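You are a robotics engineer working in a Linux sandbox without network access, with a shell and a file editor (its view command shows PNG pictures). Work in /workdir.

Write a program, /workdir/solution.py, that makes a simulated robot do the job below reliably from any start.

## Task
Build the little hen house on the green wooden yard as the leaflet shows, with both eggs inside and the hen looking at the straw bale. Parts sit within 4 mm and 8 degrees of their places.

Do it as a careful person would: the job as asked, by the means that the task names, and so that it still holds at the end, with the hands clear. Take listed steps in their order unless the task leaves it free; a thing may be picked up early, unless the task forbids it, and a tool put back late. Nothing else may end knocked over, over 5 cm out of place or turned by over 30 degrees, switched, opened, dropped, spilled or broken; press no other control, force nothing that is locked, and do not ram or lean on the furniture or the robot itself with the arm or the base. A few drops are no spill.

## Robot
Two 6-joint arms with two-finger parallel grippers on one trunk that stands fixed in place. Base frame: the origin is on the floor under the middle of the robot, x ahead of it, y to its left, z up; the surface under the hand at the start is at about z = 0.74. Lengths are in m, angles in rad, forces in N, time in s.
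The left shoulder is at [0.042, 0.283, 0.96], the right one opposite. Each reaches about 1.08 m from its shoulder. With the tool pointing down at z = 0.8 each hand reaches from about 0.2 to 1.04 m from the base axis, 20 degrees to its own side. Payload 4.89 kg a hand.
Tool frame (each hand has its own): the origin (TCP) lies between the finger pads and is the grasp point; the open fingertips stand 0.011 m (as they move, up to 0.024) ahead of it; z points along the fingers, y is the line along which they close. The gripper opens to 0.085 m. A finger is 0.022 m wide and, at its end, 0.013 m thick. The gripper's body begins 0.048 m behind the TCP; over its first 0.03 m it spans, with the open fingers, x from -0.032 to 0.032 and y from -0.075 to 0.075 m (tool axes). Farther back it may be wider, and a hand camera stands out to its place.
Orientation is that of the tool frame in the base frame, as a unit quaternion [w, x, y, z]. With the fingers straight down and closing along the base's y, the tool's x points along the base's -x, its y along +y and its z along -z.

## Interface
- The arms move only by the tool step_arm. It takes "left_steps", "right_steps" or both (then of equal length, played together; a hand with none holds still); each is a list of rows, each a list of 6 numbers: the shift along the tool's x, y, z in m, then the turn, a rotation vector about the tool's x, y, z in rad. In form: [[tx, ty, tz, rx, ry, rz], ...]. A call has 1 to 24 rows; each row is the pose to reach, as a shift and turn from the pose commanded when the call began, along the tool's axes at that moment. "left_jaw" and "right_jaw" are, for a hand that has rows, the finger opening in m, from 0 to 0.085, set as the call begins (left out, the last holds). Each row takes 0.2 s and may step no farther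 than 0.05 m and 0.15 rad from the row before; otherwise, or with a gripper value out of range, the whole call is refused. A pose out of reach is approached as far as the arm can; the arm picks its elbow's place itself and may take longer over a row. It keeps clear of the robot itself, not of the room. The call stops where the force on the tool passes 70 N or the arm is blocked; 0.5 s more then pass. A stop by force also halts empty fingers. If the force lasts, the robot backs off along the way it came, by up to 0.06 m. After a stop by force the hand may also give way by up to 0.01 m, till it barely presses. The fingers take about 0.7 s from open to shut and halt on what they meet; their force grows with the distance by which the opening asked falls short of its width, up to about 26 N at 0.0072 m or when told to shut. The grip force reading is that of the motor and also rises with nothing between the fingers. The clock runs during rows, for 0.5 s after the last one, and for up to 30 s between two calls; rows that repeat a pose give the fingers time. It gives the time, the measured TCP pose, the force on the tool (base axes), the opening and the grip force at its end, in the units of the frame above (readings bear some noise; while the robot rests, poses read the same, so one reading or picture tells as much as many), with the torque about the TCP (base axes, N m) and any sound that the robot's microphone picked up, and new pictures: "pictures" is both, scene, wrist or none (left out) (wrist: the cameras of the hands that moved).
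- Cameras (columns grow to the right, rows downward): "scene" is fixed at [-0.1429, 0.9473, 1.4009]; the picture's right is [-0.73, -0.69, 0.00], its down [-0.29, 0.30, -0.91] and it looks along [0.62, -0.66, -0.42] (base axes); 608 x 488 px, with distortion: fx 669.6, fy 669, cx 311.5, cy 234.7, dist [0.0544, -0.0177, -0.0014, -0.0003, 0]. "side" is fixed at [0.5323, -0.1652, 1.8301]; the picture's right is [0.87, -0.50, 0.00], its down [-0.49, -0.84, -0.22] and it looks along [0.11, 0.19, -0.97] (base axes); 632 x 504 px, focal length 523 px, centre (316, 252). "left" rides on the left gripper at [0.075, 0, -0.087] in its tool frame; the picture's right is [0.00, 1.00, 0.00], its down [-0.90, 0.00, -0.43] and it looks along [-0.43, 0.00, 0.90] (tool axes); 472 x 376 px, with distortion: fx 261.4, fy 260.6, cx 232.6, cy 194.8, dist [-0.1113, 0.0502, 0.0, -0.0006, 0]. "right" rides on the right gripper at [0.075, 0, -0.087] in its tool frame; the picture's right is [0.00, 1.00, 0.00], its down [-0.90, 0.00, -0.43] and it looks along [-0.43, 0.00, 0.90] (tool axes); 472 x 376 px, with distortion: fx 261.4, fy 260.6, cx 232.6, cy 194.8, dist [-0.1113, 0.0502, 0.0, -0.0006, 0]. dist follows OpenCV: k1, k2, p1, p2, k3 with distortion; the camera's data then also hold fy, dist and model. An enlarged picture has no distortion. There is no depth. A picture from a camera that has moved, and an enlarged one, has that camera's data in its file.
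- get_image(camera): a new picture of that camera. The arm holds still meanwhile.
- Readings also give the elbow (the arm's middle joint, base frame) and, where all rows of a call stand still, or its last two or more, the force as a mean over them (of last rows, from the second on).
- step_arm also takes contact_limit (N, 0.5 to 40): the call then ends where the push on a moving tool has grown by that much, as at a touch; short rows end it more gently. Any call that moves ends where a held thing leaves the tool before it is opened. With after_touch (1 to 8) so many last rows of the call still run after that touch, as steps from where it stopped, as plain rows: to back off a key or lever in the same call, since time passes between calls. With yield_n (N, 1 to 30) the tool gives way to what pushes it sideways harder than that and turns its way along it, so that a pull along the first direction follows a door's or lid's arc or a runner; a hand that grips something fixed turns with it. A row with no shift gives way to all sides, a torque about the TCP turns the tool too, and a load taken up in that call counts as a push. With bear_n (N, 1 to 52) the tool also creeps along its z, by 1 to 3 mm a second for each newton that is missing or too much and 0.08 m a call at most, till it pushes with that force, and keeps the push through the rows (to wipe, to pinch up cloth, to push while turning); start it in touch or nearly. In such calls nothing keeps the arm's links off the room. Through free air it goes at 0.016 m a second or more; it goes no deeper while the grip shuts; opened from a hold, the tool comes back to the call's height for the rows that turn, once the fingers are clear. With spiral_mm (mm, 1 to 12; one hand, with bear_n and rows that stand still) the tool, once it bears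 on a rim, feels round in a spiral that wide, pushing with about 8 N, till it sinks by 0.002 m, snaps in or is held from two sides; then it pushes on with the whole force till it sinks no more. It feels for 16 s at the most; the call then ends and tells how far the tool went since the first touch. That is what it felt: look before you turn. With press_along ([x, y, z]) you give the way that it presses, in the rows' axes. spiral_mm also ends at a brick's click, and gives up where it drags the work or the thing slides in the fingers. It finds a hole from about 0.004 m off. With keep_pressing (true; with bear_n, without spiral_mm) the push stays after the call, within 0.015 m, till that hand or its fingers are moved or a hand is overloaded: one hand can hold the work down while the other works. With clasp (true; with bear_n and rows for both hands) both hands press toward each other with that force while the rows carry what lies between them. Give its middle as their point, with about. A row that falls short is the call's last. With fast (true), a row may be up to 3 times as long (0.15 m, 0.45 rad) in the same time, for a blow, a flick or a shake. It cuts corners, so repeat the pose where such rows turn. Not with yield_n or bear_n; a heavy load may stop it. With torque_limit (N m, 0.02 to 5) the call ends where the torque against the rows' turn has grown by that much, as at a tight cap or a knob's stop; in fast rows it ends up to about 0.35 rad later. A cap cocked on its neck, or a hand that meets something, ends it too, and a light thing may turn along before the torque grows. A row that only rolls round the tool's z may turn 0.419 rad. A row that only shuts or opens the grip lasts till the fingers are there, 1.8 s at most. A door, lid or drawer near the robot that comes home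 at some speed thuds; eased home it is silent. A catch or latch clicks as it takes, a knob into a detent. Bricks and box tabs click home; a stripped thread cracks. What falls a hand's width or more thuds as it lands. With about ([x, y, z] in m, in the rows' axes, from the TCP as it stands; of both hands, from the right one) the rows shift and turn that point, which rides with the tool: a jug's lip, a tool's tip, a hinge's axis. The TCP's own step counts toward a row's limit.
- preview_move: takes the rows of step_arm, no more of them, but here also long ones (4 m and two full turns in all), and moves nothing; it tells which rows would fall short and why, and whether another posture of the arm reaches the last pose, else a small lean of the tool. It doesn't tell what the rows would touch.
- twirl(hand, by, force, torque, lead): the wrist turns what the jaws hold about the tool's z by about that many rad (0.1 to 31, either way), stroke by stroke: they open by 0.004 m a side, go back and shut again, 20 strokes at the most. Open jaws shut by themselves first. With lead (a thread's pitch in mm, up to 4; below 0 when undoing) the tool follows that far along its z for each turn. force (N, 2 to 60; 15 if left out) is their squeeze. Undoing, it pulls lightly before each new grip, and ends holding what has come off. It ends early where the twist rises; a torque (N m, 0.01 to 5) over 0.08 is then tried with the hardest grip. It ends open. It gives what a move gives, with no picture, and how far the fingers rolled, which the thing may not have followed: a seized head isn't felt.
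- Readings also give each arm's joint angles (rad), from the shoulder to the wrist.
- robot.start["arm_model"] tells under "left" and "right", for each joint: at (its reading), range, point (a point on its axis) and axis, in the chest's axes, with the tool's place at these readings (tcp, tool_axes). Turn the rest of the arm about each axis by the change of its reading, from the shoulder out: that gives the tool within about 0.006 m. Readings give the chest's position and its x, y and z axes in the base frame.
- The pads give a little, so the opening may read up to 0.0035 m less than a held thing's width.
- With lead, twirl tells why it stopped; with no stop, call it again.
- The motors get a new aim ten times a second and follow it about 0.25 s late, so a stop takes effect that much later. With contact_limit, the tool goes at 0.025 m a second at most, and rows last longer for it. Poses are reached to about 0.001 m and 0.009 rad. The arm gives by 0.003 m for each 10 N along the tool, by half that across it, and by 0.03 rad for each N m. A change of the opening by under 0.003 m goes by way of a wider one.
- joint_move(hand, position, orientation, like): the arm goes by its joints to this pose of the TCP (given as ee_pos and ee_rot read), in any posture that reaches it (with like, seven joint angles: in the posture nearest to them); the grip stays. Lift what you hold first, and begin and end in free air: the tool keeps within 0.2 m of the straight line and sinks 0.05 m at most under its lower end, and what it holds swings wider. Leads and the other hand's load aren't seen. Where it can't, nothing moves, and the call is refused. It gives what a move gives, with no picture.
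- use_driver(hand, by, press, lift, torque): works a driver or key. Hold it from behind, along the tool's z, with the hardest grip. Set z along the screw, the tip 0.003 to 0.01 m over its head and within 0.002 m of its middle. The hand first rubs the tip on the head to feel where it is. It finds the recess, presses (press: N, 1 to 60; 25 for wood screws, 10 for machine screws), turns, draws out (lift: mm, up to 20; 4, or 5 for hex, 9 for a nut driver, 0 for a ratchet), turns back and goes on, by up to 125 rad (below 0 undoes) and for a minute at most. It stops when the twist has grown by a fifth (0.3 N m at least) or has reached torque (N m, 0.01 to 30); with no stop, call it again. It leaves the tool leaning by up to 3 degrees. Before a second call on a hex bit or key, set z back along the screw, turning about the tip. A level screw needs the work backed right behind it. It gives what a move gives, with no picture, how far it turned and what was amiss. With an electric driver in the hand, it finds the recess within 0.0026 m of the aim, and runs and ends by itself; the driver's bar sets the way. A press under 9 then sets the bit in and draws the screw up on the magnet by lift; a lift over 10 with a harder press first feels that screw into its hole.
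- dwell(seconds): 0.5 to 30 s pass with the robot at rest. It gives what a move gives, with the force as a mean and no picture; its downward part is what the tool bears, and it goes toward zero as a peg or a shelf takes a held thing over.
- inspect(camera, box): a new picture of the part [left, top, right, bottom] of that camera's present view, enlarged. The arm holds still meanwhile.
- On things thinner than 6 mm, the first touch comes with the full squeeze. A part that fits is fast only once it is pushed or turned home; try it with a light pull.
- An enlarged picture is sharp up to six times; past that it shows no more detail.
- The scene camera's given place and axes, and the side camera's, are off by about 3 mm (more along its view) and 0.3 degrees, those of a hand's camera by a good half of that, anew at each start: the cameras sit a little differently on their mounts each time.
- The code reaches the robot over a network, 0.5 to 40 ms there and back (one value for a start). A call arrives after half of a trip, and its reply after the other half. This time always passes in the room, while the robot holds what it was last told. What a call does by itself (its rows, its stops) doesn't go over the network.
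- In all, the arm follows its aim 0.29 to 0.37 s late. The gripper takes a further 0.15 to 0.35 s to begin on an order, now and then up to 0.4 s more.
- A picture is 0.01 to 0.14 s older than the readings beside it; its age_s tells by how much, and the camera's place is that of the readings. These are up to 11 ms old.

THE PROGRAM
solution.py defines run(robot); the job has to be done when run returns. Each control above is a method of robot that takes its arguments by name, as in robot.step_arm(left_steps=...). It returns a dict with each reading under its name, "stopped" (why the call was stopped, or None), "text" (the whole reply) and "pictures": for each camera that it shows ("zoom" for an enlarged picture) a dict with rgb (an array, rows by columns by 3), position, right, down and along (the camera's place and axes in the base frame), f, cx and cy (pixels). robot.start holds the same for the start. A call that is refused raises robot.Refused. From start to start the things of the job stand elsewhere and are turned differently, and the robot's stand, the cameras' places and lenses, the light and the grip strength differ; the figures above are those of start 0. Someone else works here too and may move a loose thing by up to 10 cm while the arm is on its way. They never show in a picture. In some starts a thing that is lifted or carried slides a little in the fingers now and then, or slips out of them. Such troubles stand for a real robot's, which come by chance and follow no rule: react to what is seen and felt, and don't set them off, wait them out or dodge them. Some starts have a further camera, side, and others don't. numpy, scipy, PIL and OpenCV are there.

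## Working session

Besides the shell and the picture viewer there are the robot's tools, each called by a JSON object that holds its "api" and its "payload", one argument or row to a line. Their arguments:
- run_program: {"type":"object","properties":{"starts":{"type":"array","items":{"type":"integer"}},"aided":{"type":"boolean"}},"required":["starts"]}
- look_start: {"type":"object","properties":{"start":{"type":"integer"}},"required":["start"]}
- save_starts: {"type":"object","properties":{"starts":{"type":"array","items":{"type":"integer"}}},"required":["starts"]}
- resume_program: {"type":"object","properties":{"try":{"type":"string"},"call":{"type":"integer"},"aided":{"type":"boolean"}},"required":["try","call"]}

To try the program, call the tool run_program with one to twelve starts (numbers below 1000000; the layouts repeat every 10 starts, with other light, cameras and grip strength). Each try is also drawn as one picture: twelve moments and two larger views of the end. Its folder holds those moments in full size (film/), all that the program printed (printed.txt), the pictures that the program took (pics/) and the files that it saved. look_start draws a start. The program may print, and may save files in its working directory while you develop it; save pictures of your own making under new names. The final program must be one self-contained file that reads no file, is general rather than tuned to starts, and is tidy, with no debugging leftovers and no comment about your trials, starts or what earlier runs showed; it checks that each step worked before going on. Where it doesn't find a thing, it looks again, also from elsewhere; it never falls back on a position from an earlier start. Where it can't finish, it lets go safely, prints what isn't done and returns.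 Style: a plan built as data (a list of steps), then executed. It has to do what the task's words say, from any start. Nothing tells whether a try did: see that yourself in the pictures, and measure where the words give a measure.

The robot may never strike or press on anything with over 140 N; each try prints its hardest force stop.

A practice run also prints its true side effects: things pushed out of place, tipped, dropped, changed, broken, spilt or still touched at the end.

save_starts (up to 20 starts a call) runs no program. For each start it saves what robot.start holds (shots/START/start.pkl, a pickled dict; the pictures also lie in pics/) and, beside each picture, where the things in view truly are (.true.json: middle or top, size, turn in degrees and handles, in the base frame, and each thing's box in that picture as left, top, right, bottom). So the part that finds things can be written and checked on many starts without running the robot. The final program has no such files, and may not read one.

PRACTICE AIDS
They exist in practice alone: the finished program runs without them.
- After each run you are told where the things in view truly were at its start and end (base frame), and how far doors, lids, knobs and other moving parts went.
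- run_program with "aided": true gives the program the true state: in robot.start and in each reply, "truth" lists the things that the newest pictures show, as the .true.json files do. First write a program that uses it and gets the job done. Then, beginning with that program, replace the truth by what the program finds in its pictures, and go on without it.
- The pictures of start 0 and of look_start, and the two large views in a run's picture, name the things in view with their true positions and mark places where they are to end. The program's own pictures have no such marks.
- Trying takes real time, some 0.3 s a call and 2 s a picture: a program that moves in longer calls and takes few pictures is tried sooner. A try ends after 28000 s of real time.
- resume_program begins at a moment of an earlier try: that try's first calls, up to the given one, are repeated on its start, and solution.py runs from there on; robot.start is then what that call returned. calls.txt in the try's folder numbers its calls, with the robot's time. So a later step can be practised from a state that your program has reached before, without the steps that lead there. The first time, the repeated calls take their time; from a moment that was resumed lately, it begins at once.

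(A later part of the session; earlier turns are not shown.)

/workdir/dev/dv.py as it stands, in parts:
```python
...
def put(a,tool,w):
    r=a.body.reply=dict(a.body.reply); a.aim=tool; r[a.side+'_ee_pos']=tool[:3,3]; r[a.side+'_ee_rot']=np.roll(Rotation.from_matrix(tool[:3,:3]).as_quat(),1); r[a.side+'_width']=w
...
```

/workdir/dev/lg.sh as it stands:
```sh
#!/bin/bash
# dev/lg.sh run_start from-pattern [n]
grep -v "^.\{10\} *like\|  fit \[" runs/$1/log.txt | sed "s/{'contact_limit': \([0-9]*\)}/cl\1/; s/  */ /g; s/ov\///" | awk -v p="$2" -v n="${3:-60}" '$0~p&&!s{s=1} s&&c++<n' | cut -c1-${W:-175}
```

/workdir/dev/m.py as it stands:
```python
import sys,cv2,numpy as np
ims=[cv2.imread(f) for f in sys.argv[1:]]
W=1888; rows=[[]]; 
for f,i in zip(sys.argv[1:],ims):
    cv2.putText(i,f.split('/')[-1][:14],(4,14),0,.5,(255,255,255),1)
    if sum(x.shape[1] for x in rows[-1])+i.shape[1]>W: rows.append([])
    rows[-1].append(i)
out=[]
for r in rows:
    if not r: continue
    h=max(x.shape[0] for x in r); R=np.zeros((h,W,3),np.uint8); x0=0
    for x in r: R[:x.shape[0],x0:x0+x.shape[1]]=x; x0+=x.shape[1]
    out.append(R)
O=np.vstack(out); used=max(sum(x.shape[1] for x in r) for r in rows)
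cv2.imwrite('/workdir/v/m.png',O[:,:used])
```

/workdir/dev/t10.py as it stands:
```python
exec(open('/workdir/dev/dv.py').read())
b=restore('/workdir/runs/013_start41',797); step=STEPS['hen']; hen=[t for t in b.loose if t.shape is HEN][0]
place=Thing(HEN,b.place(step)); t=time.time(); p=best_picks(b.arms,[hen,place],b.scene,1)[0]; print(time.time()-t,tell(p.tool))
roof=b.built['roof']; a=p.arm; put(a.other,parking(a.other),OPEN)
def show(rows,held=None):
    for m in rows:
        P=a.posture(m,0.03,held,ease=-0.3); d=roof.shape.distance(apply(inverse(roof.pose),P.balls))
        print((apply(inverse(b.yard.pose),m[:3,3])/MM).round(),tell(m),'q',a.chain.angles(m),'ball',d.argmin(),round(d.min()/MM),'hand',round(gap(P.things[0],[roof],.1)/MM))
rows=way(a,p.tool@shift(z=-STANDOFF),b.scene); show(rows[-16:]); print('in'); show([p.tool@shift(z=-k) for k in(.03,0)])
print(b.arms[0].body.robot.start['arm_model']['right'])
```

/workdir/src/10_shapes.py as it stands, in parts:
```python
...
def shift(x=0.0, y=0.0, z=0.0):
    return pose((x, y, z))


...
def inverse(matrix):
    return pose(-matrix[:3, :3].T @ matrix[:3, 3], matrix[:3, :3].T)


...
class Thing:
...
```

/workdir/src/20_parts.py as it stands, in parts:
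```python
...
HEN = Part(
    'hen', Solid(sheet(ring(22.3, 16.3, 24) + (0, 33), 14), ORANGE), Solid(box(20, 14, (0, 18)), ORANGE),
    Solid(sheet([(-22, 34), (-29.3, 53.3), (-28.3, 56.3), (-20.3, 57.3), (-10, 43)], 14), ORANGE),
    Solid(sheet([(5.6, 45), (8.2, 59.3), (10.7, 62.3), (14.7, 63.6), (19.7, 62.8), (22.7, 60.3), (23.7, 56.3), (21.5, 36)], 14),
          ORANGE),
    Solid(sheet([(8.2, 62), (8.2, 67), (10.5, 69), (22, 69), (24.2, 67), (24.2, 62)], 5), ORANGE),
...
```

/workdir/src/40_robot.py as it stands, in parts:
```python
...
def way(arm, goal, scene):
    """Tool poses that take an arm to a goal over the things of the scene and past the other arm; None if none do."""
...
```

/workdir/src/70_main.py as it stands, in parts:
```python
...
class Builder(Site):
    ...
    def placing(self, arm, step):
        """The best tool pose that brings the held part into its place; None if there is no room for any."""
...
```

```bash
cd /workdir; cat >> dev/t10.py <<'E'
b.loose.remove(hen); a.held=Thing(HEN,inverse(p.twin@p.grasp.tool)); put(a,shift(z=.034)@p.tool,0.014)
tool=b.placing(a,step); rows=way(a,shift(z=.034)@tool,b.scene); print('carry'); show(rows[::2]+[rows[-1],tool],a.held)
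pickle.dump((p.tool,tool),open('/tmp/hen.pkl','wb'))
E
python3 dev/t10.py | sed -n '/carry/,$p'; dev/lg.sh 013_start50 "== hen" 22;  python3 dev/m.py runs/013_start50/film/{08,09}*.png runs/013_start46/film/{07,08}*.png runs/013_start48/film/{07,08}*.png; ls runs/013_start{46,48,50}/film | tr '\n' ' '
```

```text
carry
[-117. -349.   82.] lean 59> -90 cam   90 q [0.34 0.74 1.51 1.75 2.52 2.17] ball 23 131 hand 100
[-117. -349.  127.] lean 59> -90 cam   90 q [0.34 0.68 1.48 1.66 2.52 2.17] ball 23 167 hand 100
[-117. -349.  173.] lean 59> -90 cam   90 q [0.34 0.62 1.44 1.57 2.52 2.17] ball 23 194 hand 100
[-117. -349.  218.] lean 59> -90 cam   90 q [0.34 0.58 1.39 1.47 2.52 2.17] ball 23 228 hand 100
[-121. -346.  230.] lean 56> -91 cam   98 q [0.33 0.55 1.37 1.45 2.46 2.07] ball 23 248 hand 100
[-129. -338.  208.] lean 50> -95 cam  110 q [0.32 0.55 1.39 1.5  2.35 1.87] ball 23 251 hand 100
[-136. -326.  188.] lean 43> -99 cam  118 q [0.31 0.55 1.41 1.55 2.23 1.67] ball 24 253 hand 100
[-140. -312.  170.] lean 37>-103 cam  125 q [0.3  0.54 1.42 1.61 2.12 1.47] ball 25 253 hand 100
[-143. -296.  154.] lean 31>-108 cam  132 q [0.28 0.54 1.44 1.66 2.01 1.27] ball 25 252 hand 100
[-144. -278.  142.] lean 24>-114 cam  138 q [0.27 0.54 1.46 1.71 1.89 1.07] ball 25 251 hand 100
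[-143. -259.  132.] lean 18>-123 cam  146 q [0.26 0.54 1.47 1.77 1.78 0.87] ball 25 251 hand 100
[-141. -238.  126.] lean 13>-140 cam  156 q [0.24 0.53 1.49 1.82 1.67 0.67] ball 25 251 hand 91
[-138. -218.  123.] lean  9>-173 cam  166 q [0.23 0.53 1.51 1.87 1.55 0.47] ball 25 251 hand 88
[-133. -197.  123.] lean 10> 145 cam  177 q [0.22 0.53 1.52 1.93 1.44 0.27] ball 25 252 hand 86
[-129. -177.  127.] lean 15> 120 cam -172 q [0.21 0.52 1.54 1.98 1.33 0.06] ball 25 254 hand 76
[-123. -158.  135.] lean 21> 107 cam -162 q [ 0.19  0.52  1.56  2.04  1.21 -0.14] ball 25 256 hand 62
[-118. -140.  145.] lean 27> 100 cam -152 q [ 0.18  0.52  1.57  2.09  1.1  -0.34] ball 25 259 hand 53
[-114. -123.  159.] lean 33>  96 cam -144 q [ 0.17  0.51  1.59  2.14  0.99 -0.54] ball 25 263 hand 57
[-110. -109.  176.] lean 40>  93 cam -135 q [ 0.15  0.51  1.61  2.2   0.87 -0.74] ball 25 268 hand 61
[-107.  -97.  196.] lean 47>  92 cam -125 q [ 0.14  0.51  1.62  2.25  0.76 -0.94] ball 25 273 hand 69
[-105.  -87.  217.] lean 53>  90 cam -111 q [ 0.13  0.5   1.64  2.3   0.65 -1.14] ball 25 280 hand 72
[-105.  -81.  241.] lean 60>  90 cam  -90 q [ 0.11  0.5   1.66  2.36  0.54 -1.34] ball 25 287 hand 80
[-105.  -81.  191.] lean 60>  90 cam  -90 q [ 0.11  0.57  1.7   2.47  0.54 -1.34] ball 25 248 hand 53
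[-105.  -81.  141.] lean 60>  90 cam  -90 q [ 0.11  0.65  1.72  2.57  0.54 -1.34] ball 25 206 hand 16
[-105.  -81.   91.] lean 60>  90 cam  -90 q [ 0.11  0.74  1.73  2.67  0.54 -1.34] ball 25 165 hand 4
[-105.  -81.   66.] lean 60>  90 cam  -90 q [ 0.11  0.79  1.73  2.72  0.54 -1.34] ball 25 155 hand 0
[-105.  -81.   32.] lean 60>  90 cam  -90 q [ 0.11  0.86  1.72  2.78  0.54 -1.34] ball 25 154 hand 19
1796/ 360 build ======== hen call 744
1796/ 394 pick_up right cost 102(24) w 14 tip [ 1. 0. 34.] lean 60>-90 cam 89
1841/ 395 measure hen share 0.49 w 39 moved [-0.2 -0.18 0.28] [ 0.57 -0.75 0.69] [-117.5 -369.6 -20.4] tilt 1.3 yaw -89.7 153_hen
1849/ 395 move r cl20 tip [-117.6 -369.6 14.2] tilt 1.1 yaw -89.5 F [-0.5, -0.1, 0.1] w 14.1 
1849/ 395 pick_up -> width 14.1
1869/ 397 measure hen share 0.43 w 43 moved [1.61 0.21 3.4 ] [-0.64 3.58 -0.97] [-107.6 -59. 17. ] tilt 3.7 yaw 91.1 154_hen
1875/ 400 measure hen share 0.49 w 75 moved [ 1.56 -0.12 0.89] [-0.53 0.23 0.32] [-107.2 -59.4 18.1] tilt 0.7 yaw 90.5 156_hen
1875/ 400 insert lean 64>90 cam -89
1879/ 400 move r cl3 tip [-105.8 -60.3 2.3] tilt 0.4 yaw 89.6 F [0.8, -0.1, -0.8] w 14.1 
1890/ 400 move r cl3 tip [-105. -59.3 -3.7] tilt 0.2 yaw 89.9 F [-0.9, 0.2, -0.5] w 14.1 
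1891/ 400 move r cl6 tip [-105.4 -59.4 -9.8] tilt 0.2 yaw 89.9 F [-0.4, 1.1, 0.5] w 14.1 
1892/ 400 move r cl6 tip [-105.4 -59.5 -9.8] tilt 0.2 yaw 89.9 F [-0.2, 0.8, 1.8] w 14.1 CONTACT
1893/ 400 move r cl12 tip [-105.4 -59.5 -9.8] tilt 0.2 yaw 89.9 F [0.5, 1.3, 1.0] w 14.1 
1895/ 400 move r cl12 tip [-105.3 -59.5 -9.9] tilt 0.3 yaw 90.0 F [0.4, 0.8, 1.8] w 14.1 CONTACT
1897/ 400 insert -> False
1897/ 400 TROUBLE the hen didn't go in
1897/ 400 recover 
1898/ 400 follow_yard 
1922/ 407 review 
1942/ 410 measure nest share 0.00 w 0 moved [0. 0. 0.] [0. 0. 0.] [ 0.5 -0. -6.2] tilt 0.5 yaw -0.1 159_nest
1942/ 411 measure egg share 0.00 w 0 moved [0. 0. 0.] [0. 0. 0.] [ 1. 15.6 6.3] tilt 0.9 yaw 0.1 160_egg
1942/ 411 measure egg share 0.00 w 0 moved [0. 0. 0.] [0. 0. 0.] [ 0.9 -16.9 6.4] tilt 1.2 yaw 1.0 161_egg
runs/013_start46/film: 00_0s.png 01_77s.png 02_224s.png 03_487s.png 04_926s.png 05_1278s.png 06_1778s.png 07_2442s.png 08_3356s.png 09_3925s.png 10_4585s.png 11_5220s.png  runs/013_start48/film: 00_0s.png 01_85s.png 02_238s.png 03_534s.png 04_1031s.png 05_1421s.png 06_1976s.png 07_2728s.png 08_3753s.png 09_4389s.png 10_5139s.png 11_5720s.png  runs/013_start50/film: 00_0s.png 01_52s.png 02_106s.png 03_224s.png 04_399s.png 05_617s.png 06_957s.png 07_1187s.png 08_1501s.png 09_1855s.png 10_2287s.png 11_2732s.png 
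```

```bash
cd /workdir; W=260 dev/lg.sh 013_start41 "== back wall" 42 | grep -v "measure \(nest\|egg\|post\)"; W=200 dev/lg.sh 013_start41 "== front wall" 6;  dev/lg.sh 013_start41 "== front gable" 5; dev/lg.sh 013_start41 "== front gable call 694" 5
```

```text
 779/ 183 build ======== back wall call 341
 779/ 186 pick_up right cost 80(17) w 4 tip [ 0. 0. 39.] lean 15>7 cam 179
 793/ 186 measure plain wall share 0.78 w 127 moved [-0.11 0.39 0.19] [0.49 0.46 0.01] [ 83.2 -257.5 -21.6] tilt 2.5 yaw -0.1 058_plain_wall
 805/ 186 move r cl20 tip [ 83.4 -257.6 78.8] tilt 2.4 yaw -0.3 F [0.4, 0.2, -0.3] w 4.0 
 805/ 186 pick_up -> width 4.0
 808/ 186 move r {} tip [ 89.6 -161.7 125.4] tilt 2.8 yaw 33.8 F [-0.2, -0.6, -0.6] w 0.0 the held thing left the tool; the commanded pose is now the measured one
 808/ 186 TEXT ['heard: thud', 'stopped in row 9 (right hand): the held thing left the tool; the commanded pose is now the measured one']
 808/ 186 TROUBLE the right arm was stopped on its way
 808/ 186 recover 
 809/ 187 follow_yard 
 833/ 192 review 
 848/ 198 find_lost 
 888/ 202 find plain wall
 888/ 206 rated [('plai', 479, 0.65), ('plai', 476, 0.64), ('plai', 445, 0.62), ('plai', 439, 0.62)] [ 83.4 -199.5 57.7] tilt 145.2 yaw -178.2 067_r_plain_wall
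 888/ 206 rated [('plai', -68, 0.04), ('plai', -327, 0.07)] [ 90.9 -163.8 125.4] tilt 4.0 yaw 30.8 068_r_plain_wall
 906/ 214 rated [('plai', 335, 0.58), ('plai', 333, 0.58), ('plai', 301, 0.56), ('plai', 0, 0.0), ('plai', 0, 0.0)] [ 84.5 -244.6 -7.3] tilt 34.7 yaw -178.3 069_r_plain_wall
 906/ 215 rated [('plai', 351, 0.59), ('plai', 343, 0.59), ('plai', 333, 0.58), ('plai', 326, 0.57), ('plai', -205, 0.14)] [ 83.1 -199.6 57.6] tilt 145.3 yaw 1.7 070_r_plain_wall
 906/ 215 find -> True
 906/ 215 survey 
 963/ 218 find gable
 963/ 228 rated [('gabl', 0, 0.0), ('gabl', 0, 0.0), ('gabl', -33, 0.18), ('gabl', -40, 0.31), ('gabl', -153, 0.1)] [ 19.7 0.9 -14.1] tilt 86.7 yaw 98.9 071_r_gable
 988/ 232 rated [('gabl', 257, 0.59)] [ 83.8 -213.1 -7.6] tilt 8.2 yaw 180.0 072_r_gable
 988/ 233 rated [('gabl', -45, 0.3), ('gabl', -106, 0.19), ('gabl', -136, 0.18)] [ 83.8 -213.1 -7.6] tilt 8.2 yaw -0.0 073_r_gable
 988/ 233 find -> True
 988/ 233 find weather vane
 988/ 243 rated [('weat', 0, 0.0), ('weat', 0, 0.0), ('weat', 0, 0.0), ('weat', 0, 0.0), ('weat', 0, 0.0)] [ 5.1 11.2 -15.8] tilt 63.8 yaw -48.9 074_r_weather_vane
1016/ 247 rated [('weat', 236, 0.65)] [-171.3 -277.3 -14.6] tilt 0.1 yaw -147.5 075_r_weather_vane
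1016/ 248 rated [('weat', 230, 0.64), ('weat', 37, 0.4)] [-171.3 -277.3 -14.6] tilt 0.2 yaw -147.5 076_r_weather_vane
1016/ 248 find -> True
1016/ 248 survey -> [('LEAFLET', '[246.2 28.4 -28.3] tilt 0.0 yaw -13.2'), ('POST_RACK', '[ -2.9 177. -25.3] tilt 0.0 yaw -0.0'), ('WALL_RACK', '[ 83.4 -279.8 -24.7] tilt 0.0 yaw -0.0'), ('TRAY', '[ -80.1 -336. -25.3] tilt 0.0 yaw -0.0'), 'wind', 'door', 'wind
1016/ 248 build ======== back wall call 420
1016/ 267 pick_up right cost 72(34) w 4 tip [-7. 0. 14.] lean 37>-63 cam -170
1043/ 268 measure plain wall share 0.75 w 130 moved [ 0.32 -0.28 0.13] [-0.15 0.07 -0.1 ] [ 83.5 -199.8 57.7] tilt 145.1 yaw 1.6 077_plain_wall
1054/ 268 move r cl20 tip [ 83.3 -199.1 158.1] tilt 145.3 yaw 1.7 F [0.0, -0.4, 0.3] w 4.1 
1054/ 268 pick_up -> width 4.1
1246/ 285 build ======== front wall call 527
1246/ 288 pick_up right cost 74(23) w 4 tip [ 0. 0. 56.] lean 2>90 cam 180
1256/ 288 measure doorway wall share 0.59 w 85 moved [-0.07 -0.59 -0.14] [ 2.34 0.1 -0.04] [ 83.5 -344.8 -21.6] tilt 4.8 yaw -0.0 092_doorway_wall
1268/ 288 move r cl20 tip [ 83.3 -344.3 39.3] tilt 5.0 yaw 0.0 F [0.2, 0.6, -0.1] w 0.1 the held thing left the tool; the commanded pose is now the measured one
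1268/ 288 TROUBLE the doorway wall didn't come up freely
1268/ 288 TROUBLE the doorway wall didn't come up freely
1527/ 333 build ======== front gable call 655
1527/ 333 pick_up right cost 67(12) w 4 tip [-0. 0. 5.] lean 8>-91 cam 180
1536/ 333 measure gable share 0.40 w 20 moved [-0.06 -0.76 -0.03] [ 0.58 0.19 -0.13] [ 83.7 -213.7 -7.7] tilt 7.6 yaw 179.8 120_gable
1540/ 333 move r cl4 tool [ 84.7 -204.9 64.8] tilt 172.4 yaw 179.7 F [0.2, -0.5, 1.0] w 10.8 CONTACT
1544/ 333 TROUBLE the fingers missed the gable
1642/ 366 build ======== front gable call 694
1642/ 366 pick_up right cost 63(12) w 4 tip [-0. 0. 5.] lean 0>157 cam 180
1651/ 366 measure gable share 0.82 w 135 moved [-1.12 0.13 0.22] [ 0. -0.6 0.02] [ 82.4 -213.5 -7.6] tilt 0.5 yaw -180.0 139_gable
1661/ 367 move r cl20 tip [ 81.9 -213.4 21. ] tilt 0.4 yaw -179.9 F [-0.4, -0.4, -1.5] w 4.0 
1661/ 367 pick_up -> width 4.0
```

```bash
cd /workdir; grep "left the tool\|heard\|where it was" runs/013_*/log.txt | grep -v "TEXT \['stopped" | sed 's/runs.013_start//; s/  */ /g' | cut -c1-150; echo; dev/lg.sh 013_start42 "== front wall" 50 | cut -c1-150; grep " like " runs/013_start42/log.txt | head -60 | awk '{printf "%s:%s/%s ", $(NF-2),$(NF-1),$NF}'
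```

```text
41/log.txt: 808/ 186 move r {} tip [ 89.6 -161.7 125.4] tilt 2.8 yaw 33.8 F [-0.2, -0.6, -0.6] w 0.0 the held thing left the tool; the commanded pose 
41/log.txt: 808/ 186 TEXT ['heard: thud', 'stopped in row 9 (right hand): the held thing left the tool; the commanded pose is now the measured one']
41/log.txt:1268/ 288 move r {'contact_limit': 20} tip [ 83.3 -344.3 39.3] tilt 5.0 yaw 0.0 F [0.2, 0.6, -0.1] w 0.1 the held thing left the tool; the 
50/log.txt:1622/ 317 move l {} tip [-109.8 258.5 215.4] tilt 178.3 yaw -179.7 F [-0.4, 0.8, -0.1] w 0.1 the held thing left the tool; the commanded po
50/log.txt:1622/ 317 TEXT ['heard: thud', 'stopped in row 10 (left hand): the held thing left the tool; the commanded pose is now the measured one']

1010/ 215 build ======== front wall call 430
1010/ 217 pick_up right cost 69(23) w 4 tip [ 0. 0. 56.] lean 2>91 cam 180
1021/ 217 measure doorway wall share 0.59 w 87 moved [ 0.1 -0.67 -0.13] [ 2.49 0. -0.06] [ 83.6 -344.9 -21.5] tilt 4.9 yaw -0.0 072_doorway_wall
1033/ 217 move r cl20 tip [ 82.8 -344.8 78.9] tilt 4.8 yaw 0.1 F [-0.3, -0.3, 0.0] w 4.1 
1033/ 217 pick_up -> width 4.1
1043/ 220 measure doorway wall share 0.69 w 331 moved [-0.34 0.07 0.21] [0.07 0.23 0.31] [-50.9 0.1 98.8] tilt 0.3 yaw 89.6 073_doorway_wall
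1043/ 221 insert lean 0>118 cam -90
1047/ 221 move r cl3 tip [-49.9 0.2 82.8] tilt 0.3 yaw 89.6 F [-0.5, -1.2, -0.2] w 4.1 
1057/ 221 move r cl3 tip [-50.3 -0.1 75.7] tilt 0.3 yaw 89.6 F [0.1, 0.1, 0.3] w 4.1 
1062/ 221 move r cl6 tip [-49.5 -0.2 3.4] tilt 0.3 yaw 89.6 F [-0.3, 0.6, -0.6] w 4.1 
1063/ 221 move r cl6 tip [-49.5 -0.4 0.2] tilt 0.3 yaw 89.6 F [-0.8, 0.5, 4.6] w 4.1 
1064/ 221 move r cl12 tip [-49.5 -0.4 0.2] tilt 0.3 yaw 89.6 F [-1.7, -0.9, 6.0] w 4.1 
1065/ 221 move r cl12 tip [-49.4 -0.4 0.1] tilt 0.3 yaw 89.6 F [-1.7, -1.8, 9.2] w 4.1 
1065/ 221 insert -> True
1070/ 221 measure doorway wall share 0.66 w 352 moved [-0.01 -0.08 -0.43] [ 0. -0.24 0.03] [-49.3 -0.5 -0.4] tilt 0.4 yaw 89.7 075_doorway_wall
1070/ 221 build ======== ceiling frame call 462
1070/ 226 pick_up left cost 88(45) w 28 tip [48. -0. 2.] lean 0>148 cam -115
1086/ 226 measure ceiling frame share 0.75 w 581 moved [-0.07 -0.36 -0.09] [-0.1 -0.23 0.07] [-104. 371.6 -26.1] tilt 0.1 yaw -25.2 076_ceiling_frame
1098/ 226 move l cl20 tip [-104.5 371.7 1.7] tilt 0.4 yaw -25.2 F [0.3, -0.1, -1.9] w 28.1 
1098/ 226 pick_up -> width 28.1
1110/ 228 measure ceiling frame share 0.56 w 506 moved [-0.34 0.18 -0.64] [ 0.14 0.32 -0. ] [ -0.1 0.2 110.3] tilt 0.2 yaw -0.3 077_ceiling_frame
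1110/ 230 TROUBLE the place for the ceiling frame has moved
1110/ 230 recover 
1113/ 230 follow_yard 
1148/ 239 review 
1166/ 244 measure nest share 0.02 w -98 moved [-0.27 -0.27 -0.62] [ 0.04 -0.46 -0.31] [-0.3 -0.8 -6.7] tilt 0.8 yaw -0.4 080_nest
1166/ 244 measure egg share 0.01 w -49 moved [-0.18 -0.28 0.57] [ 0.11 -0.04 0.02] [-0.4 15.3 6.6] tilt 0.6 yaw 0.4 081_egg
1166/ 245 measure egg share 0.00 w -27 moved [ 0.06 0.04 -0.02] [-0. -0. 0.] [ -0.2 -16.7 5.8] tilt 0.3 yaw -0.4 082_egg
1166/ 245 measure post share 0.14 w -273 moved [-0.2 0.59 -0.01] [ 0.26 0.27 -1.47] [ 49.5 60.9 -18.1] tilt 0.1 yaw -2.1 083_post
1166/ 246 measure post share 0.61 w 493 moved [-0.08 0.5 0.16] [ 0.21 0.12 -0.51] [ 49.8 -59.8 -17.8] tilt 0.1 yaw -0.1 084_post
1166/ 246 measure post share 0.24 w -127 moved [-0.02 0.15 0.21] [0.22 0.06 0.6 ] [-49.7 60.2 -17.6] tilt 0.4 yaw 1.0 085_post
1166/ 247 measure post share 0.55 w 374 moved [0.16 0.1 0.34] [-0.04 -0.02 0.93] [-49.7 -59.9 -17.8] tilt 0.0 yaw 0.8 086_post
1166/ 247 measure plain wall share 0.31 w -39 moved [-0.62 -0.02 -0.01] [ 0.23 0.5 -0.19] [49. -0. -0.2] tilt 0.3 yaw 90.1 087_plain_wall
1166/ 247 measure window wall share 0.07 w -313 moved [0.81 0.7 0.41] [0.28 0.02 0.2 ] [ 0.3 60.7 0.1] tilt 0.1 yaw 0.6 088_window_wall
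1166/ 248 measure window wall share 0.56 w 247 moved [-0.08 0.27 0.13] [ 0.53 -0.2 -0.28] [ 0.6 -60.1 0.3] tilt 0.3 yaw -0.3 089_window_wall
1166/ 248 measure doorway wall share 0.26 w -167 moved [-0.04 0.88 0.74] [0.48 0.47 0.42] [-49.6 0.7 0.4] tilt 0.2 yaw 90.1 090_doorway_wall
1166/ 248 find_lost 
1209/ 257 find window wall
1209/ 264 rated [('wind', 7, 0.35), ('wind', -4, 0.28), ('wind', -7, 0.26), ('wind', -10, 0.24), ('wind', -14, 0.25)] [-24.8 42.2 127.7] tilt 72.9 yaw
1209/ 264 rated [('wind', -158, 0.19)] [ 0.2 60.4 -0.2] tilt 0.7 yaw -0.2 092_r_window_wall
1248/ 272 rated [('wind', -49, 0.21), ('wind', -54, 0.23)] [46.2 62.4 34.9] tilt 101.3 yaw -172.9 093_r_window_wall
1248/ 274 rated [('wind', -92, 0.05), ('wind', -107, 0.03), ('wind', -149, 0.03), ('wind', -168, 0.04), ('wind', -168, 0.03)] [-23.4 43.7 129.2] tilt 
1276/ 286 rated [('wind', -101, 0.16), ('wind', -130, 0.1), ('wind', -142, 0.08), ('wind', -149, 0.08), ('wind', -192, 0.08)] [24.1 96.3 59.1] tilt 71
1276/ 288 rated [('wind', -240, 0.01), ('wind', -255, 0.13), ('wind', -272, 0.01), ('wind', -349, 0.0), ('wind', -361, 0.01)] [ 30.9 58.2 -19.5] tilt 
1299/ 292 rated [('wind', -440, 0.0), ('wind', -452, 0.0), ('wind', -466, 0.0), ('wind', -618, 0.0), ('wind', -629, 0.0)] [189.7 138.5 -16.9] tilt 47.
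1299/ 292 find -> False
1344/ 299 find post
1344/ 305 rated [('post', -269, 0.02), ('post', -487, 0.02), ('post', -518, 0.02), ('post', -628, 0.01), ('post', -736, 0.01)] [-13.3 40. 68.2] tilt 6
1344/ 306 rated [('post', -417, 0.07)] [ 49.6 60.7 -17.3] tilt 0.4 yaw -1.6 
1344/ 306 find -> False
YARD:0.79/8927 YARD:0.71/266 YARD:0.50/78 nest:0.67/200 YARD:0.57/91 nest:0.74/138 YARD:0.55/137 YARD:0.65/344 YARD:0.75/404 YARD:0.71/473 YARD:0.63/410 post:0.63/104 post:0.69/180 YARD:0.70/392 post:0.70/103 post:0.72/205 YARD:0.68/145 post:0.65/81 post:0.75/221 YARD:0.61/376 post:0.72/124 post:0.82/399 YARD:0.61/385 post:0.32/-6 post:0.58/85 post:0.12/-58 YARD:0.65/1593 YARD:0.69/2100 YARD:0.65/1885 YARD:0.71/2131 YARD:0.73/2246 YARD:0.68/2070 YARD:0.71/2168 YARD:0.73/2244 YARD:0.69/2138 YARD:0.68/2038 YARD:0.78/2315 YARD:0.80/2425 
```

```bash
cd /workdir; wc -l src/*.py dev/*.py; cat dev/b.sh; cat dev/debug.py
```

```text
   263 src/10_shapes.py
   134 src/20_parts.py
    39 src/25_plan.py
   461 src/30_vision.py
   288 src/40_robot.py
   185 src/50_grasps.py
   204 src/60_site.py
   281 src/70_main.py
    55 dev/base0.py
    29 dev/cal1.py
    32 dev/cal2.py
    36 dev/cal3.py
   108 dev/debug.py
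    74 dev/dv.py
    47 dev/e1.py
    31 dev/e2.py
     3 dev/e3.py
    15 dev/ed.py
    15 dev/m.py
    17 dev/mkscene.py
    13 dev/mont.py
    16 dev/plot.py
    12 dev/t1.py
    13 dev/t10.py
    23 dev/t2.py
    14 dev/t3.py
    16 dev/t4.py
    19 dev/t5.py
    11 dev/t6.py
    23 dev/t7.py
    21 dev/t8.py
    12 dev/t9.py
    19 dev/xtools.py
  2529 total
#!/bin/bash
# dev/b.sh [final | experiment.py]
cd /workdir
if [ "$1" = final ]; then cat src/*.py > solution.py; else cat src/*.py dev/debug.py $1 > solution.py; fi
python3 -m py_compile solution.py && python3 -m pyflakes solution.py 2>/dev/null; rm -rf __pycache__; wc -l solution.py


# ======== DEV ONLY: logging ========
import time, pickle, os, traceback
np.set_printoptions(precision=2, suppress=True, linewidth=200)
_T0 = time.time(); _LOG = open('log.txt', 'w', buffering=1); _N = [0]; _B = [None]; _D = [0]
os.makedirs('ov', exist_ok=True)
def _nm(s): return getattr(s, 'name', None) or ([k for k, v in globals().items() if v is s] + ['?'])[0]
def _log(*a):
    b = _B[0]
    _LOG.write('%4.0f/%4.0f ' % (b.arms[0].body.reply['clock'] if b else 0, time.process_time()) + ' ' * _D[0] + ' '.join(str(x) for x in a) + '\n')
def _rel(m):
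    b = _B[0]; m = inverse(b.yard.pose) @ m if b and b.yard else m
    return '%s tilt %.1f yaw %.1f' % ((m[:3, 3] / MM).round(1), angle(m[:3, 2], Z), heading(m[:3, 0]))
def _overlay(view, things, scene):
    im = (np.clip(view.rgb, 0, 1) * 255).astype(np.uint8)
    for t in things:
        for p in view.project(outline(t, view, list(scene) + list(things), 350)[0]):
            cv2.circle(im, tuple(np.round(p * 8).astype(int)), 5, (255, 0, 0) if t.shape.colour not in (ORANGE, PINK) else (0, 255, 255), -1, cv2.LINE_AA, 3)
    return im
def _save(tag, things, views, scene):
    if not views: return ''
    _N[0] += 1; name = 'ov/%03d_%s' % (_N[0], tag.replace(' ', '_'))
    ims = [_overlay(v, things, scene) for v in views[:12]]; cols = min(4, len(ims)); h, w = ims[0].shape[:2]
    W = np.zeros((h * ((len(ims) + cols - 1) // cols), w * cols, 3), np.uint8)
    for k, i in enumerate(ims): W[k // cols * h:k // cols * h + h, k % cols * w:k % cols * w + w] = i[:h, :w]
    cv2.imwrite(name + '.jpg', W[..., ::-1], [cv2.IMWRITE_JPEG_QUALITY, 88])
    pack = lambda ts: [([k for k, v in globals().items() if v is t.shape and k.isupper()] + [None])[0] for t in ts]
    pickle.dump(dict(things=list(zip(pack(things), [t.pose for t in things])), scene=list(zip(pack(scene), [t.pose for t in scene])),
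        views=[dict(png=cv2.imencode('.webp', (np.clip(v.rgb, 0, 1) * 255 + .5).astype(np.uint8), [cv2.IMWRITE_WEBP_QUALITY, 97])[1], pose=v.pose, f=v.f, middle=v.middle, camera=v.camera,
                    hands=[(round(2000 * h.shape.solids[1].low[1]), h.pose) for h in v.hands]) for v in views]), open(name + '.pkl', 'wb'))
    return name
_inside = [0]; _measure, _rated, _fit = measure, rated, fit
def measure(thing, views, scene, leeway, axes=np.eye(3)):
    before = Thing(thing.shape, thing.pose); _inside[0] += 1
    r = _measure(thing, views, scene, leeway, axes); _inside[0] -= 1
    if not _inside[0]:
        _log('measure', _nm(thing.shape), 'share %.2f w %.0f' % (r.share, r.weight), 'moved', (thing.centre - before.centre) @ axes / MM, difference(thing.pose, before.pose)[3:] @ axes / DEG, _rel(thing.pose), _save(_nm(thing.shape), [thing], views, scene))
    return r
def rated(things, views, scene, leeway):
    _inside[0] += 1; r = _rated(things, views, scene, leeway); _inside[0] -= 1
    if r: _log('rated', [(_nm(t.shape)[:4], round(l.weight), round(float(l.share), 2)) for t, l in r[:5]], _rel(r[0][0].pose), _save('r_' + _nm(r[0][0].shape), [r[0][0]], views, scene) if len(set(t.shape for t in things)) == 1 and things[0].shape not in (POST,) else '')
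    return r
def fit(things, views, scene, unknowns, searches):
    _fit(things, views, scene, unknowns, searches)
    if not _inside[0]: _log('fit', *[np.r_[u.twist[:3] / MM, u.twist[3:] / DEG] for u in unknowns], _save('fit', things, views, scene))
_likeness = likeness
def likeness(thing, views, scene):
    r = _likeness(thing, views, scene)
    if not _inside[0]: _log('like', _nm(thing.shape), '%.2f %.0f' % (r.share, r.weight))
    return r
def _wrap(cls, name, show=lambda *a, **k: '', after=None):
    f = getattr(cls, name)
    def g(self, *a, **k):
        _log(name, show(self, *a, **k)); _D[0] += 1
        try: r = f(self, *a, **k)
        except Trouble as t: _log('TROUBLE', t); raise
        finally: _D[0] -= 1
        if after: _log(name, '->', after(self, r))
        return r
    setattr(cls, name, g)
def _tell(t): return 'lean %.0f>%.0f cam %.0f' % (angle(t[:3, 2], -Z), heading(t[:3, 2]), heading(t[:3, 0]))
for _n in ('find_yard', 'follow_yard', 'recover', 'find_lost', 'review', 'hand_over', 'put_aside', 'finish'): _wrap(Builder, _n)
_wrap(Builder, 'survey', after=lambda s, r: [(_nm(t.shape), _rel(t.pose)) for t in s.fixed[3:]] + [t.shape.name[:4] for t in s.loose])
_wrap(Builder, 'find', lambda s, p, *a: p.name, lambda s, r: r)
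_wrap(Builder, 'build', lambda s, step: '======== ' + step.name + ' call %d' % _CALLS[0])
_wrap(Builder, 'pick_up', lambda s, p, **k: '%s cost %.0f(%.0f) w %.0f tip %s %s' % (p.arm.side, p.cost, p.grasp.cost, p.grasp.width / MM, (apply(p.grasp.tool, (0, 0, tip_depth(p.grasp.width))) / MM).round(), _tell(p.tool)), lambda s, r: 'width %.1f' % (r.width / MM))
_wrap(Builder, 'insert', lambda s, a, t: _tell(t), lambda s, r: r)
_CALLS = [0]; _follow = Arm.follow
def _f(self, poses, jaw=None, rest=0, **o):
    z0 = self.tool; r = _follow(self, poses, jaw, rest, **o); rep = self.body.reply
    if r or (self.held and o):
        _log('move', self.side[0], {k: v for k, v in o.items() if k != 'press_along'}, 'tip' if self.held else 'tool', _rel(self.tool @ self.held.pose if self.held else self.tool), 'F', rep[self.side + '_ft_force'], 'w %.1f' % (self.width / MM), (rep['stopped'] or '').split('): ', 1)[-1].replace("the force on the tool changed by as much as was asked; the commanded pose now lies on the row's line, as far along as the tool got", 'CONTACT'))
    if 'out of reach' in rep['text'] or 'sound' in rep['text'] or 'heard' in rep['text']: _log('TEXT', [l for l in rep['text'].split('\n') if ': [' not in l and not l.startswith(('clock', 'left_', 'right_'))])
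    return r
Arm.follow = _f
class _Counting:
    def __init__(self, robot): self.r = robot; self.start = robot.start; self.Refused = robot.Refused
    def __getattr__(self, n):
        def g(**k): _CALLS[0] += 1; return getattr(self.r, n)(**k)
        return g
_key = lambda t: (next(k for k, v in globals().items() if v is t.shape and k.isupper()), t.pose)
_build = Builder.build
def _b(self, step):
    pickle.dump(dict(fixed=[_key(t) for t in self.fixed], loose=[_key(t) for t in self.loose], built={n: _key(t) for n, t in self.built.items()}, clock=self.arms[0].body.reply['clock'],
        arms=[(a.aim, a.jaw, a.mount, a.gains, _key(a.held) if a.held else None, self.sources.get(a)) for a in self.arms]), open('state_%04d.pkl' % _CALLS[0], 'wb'))
    return _build(self, step)
Builder.build = _b
def _restore(robot, folder):
    import glob
    first = pickle.load(open(folder + '/start.pkl', 'rb')); now = robot.start
    f = min(glob.glob(folder + '/state_*.pkl'), key=lambda f: abs(pickle.load(open(f, 'rb'))['clock'] - now['clock'])); s = pickle.load(open(f, 'rb'))
    c = _Counting(robot); c.start = first; b = Builder(c); mk = lambda k: Thing(globals()[k[0]], k[1])
    if 'left_ee_pos' not in now: now = robot.dwell(seconds=0.5); _CALLS[0] += 1
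    b.arms[0].body.reply = now; _CALLS[0] += int(f[-8:-4]); pickle.dump(first, open('start.pkl', 'wb'))
    b.fixed, b.loose, b.built = [mk(k) for k in s['fixed']], [mk(k) for k in s['loose']], {n: mk(k) for n, k in s['built'].items()}; b.yard = b.fixed[0]
    for a, (aim, jaw, mount, gains, held, src) in zip(b.arms, s['arms']): a.aim, a.jaw, a.mount, a.gains, a.held, b.sources[a] = aim, jaw, mount, gains, mk(held) if held else None, src
    return b
def run(robot):
    cv2.setNumThreads(1)
    if 'RESUME' in globals(): b = _B[0] = _restore(robot, RESUME); b.recover = lambda: delattr(b, 'recover')
    else: pickle.dump(dict(robot.start), open('start.pkl', 'wb')); b = _B[0] = Builder(_Counting(robot))
    try:
        (EXPERIMENT(b) if 'EXPERIMENT' in globals() else b.work()); b.finish()
    except Exception: _log(traceback.format_exc()); raise
    finally:
        for n, t in b.built.items(): _log('END', n, (t.centre - apply(b.yard.pose @ STEPS[n].place, t.shape.centre)) / MM, '%.1f' % turn_between(t.pose, b.yard.pose @ STEPS[n].place))
        _log('yard', b.yard.pose[:3, 3] / MM if b.yard else None, 'real %.0f' % (time.time() - _T0), 'calls', _CALLS[0])
```

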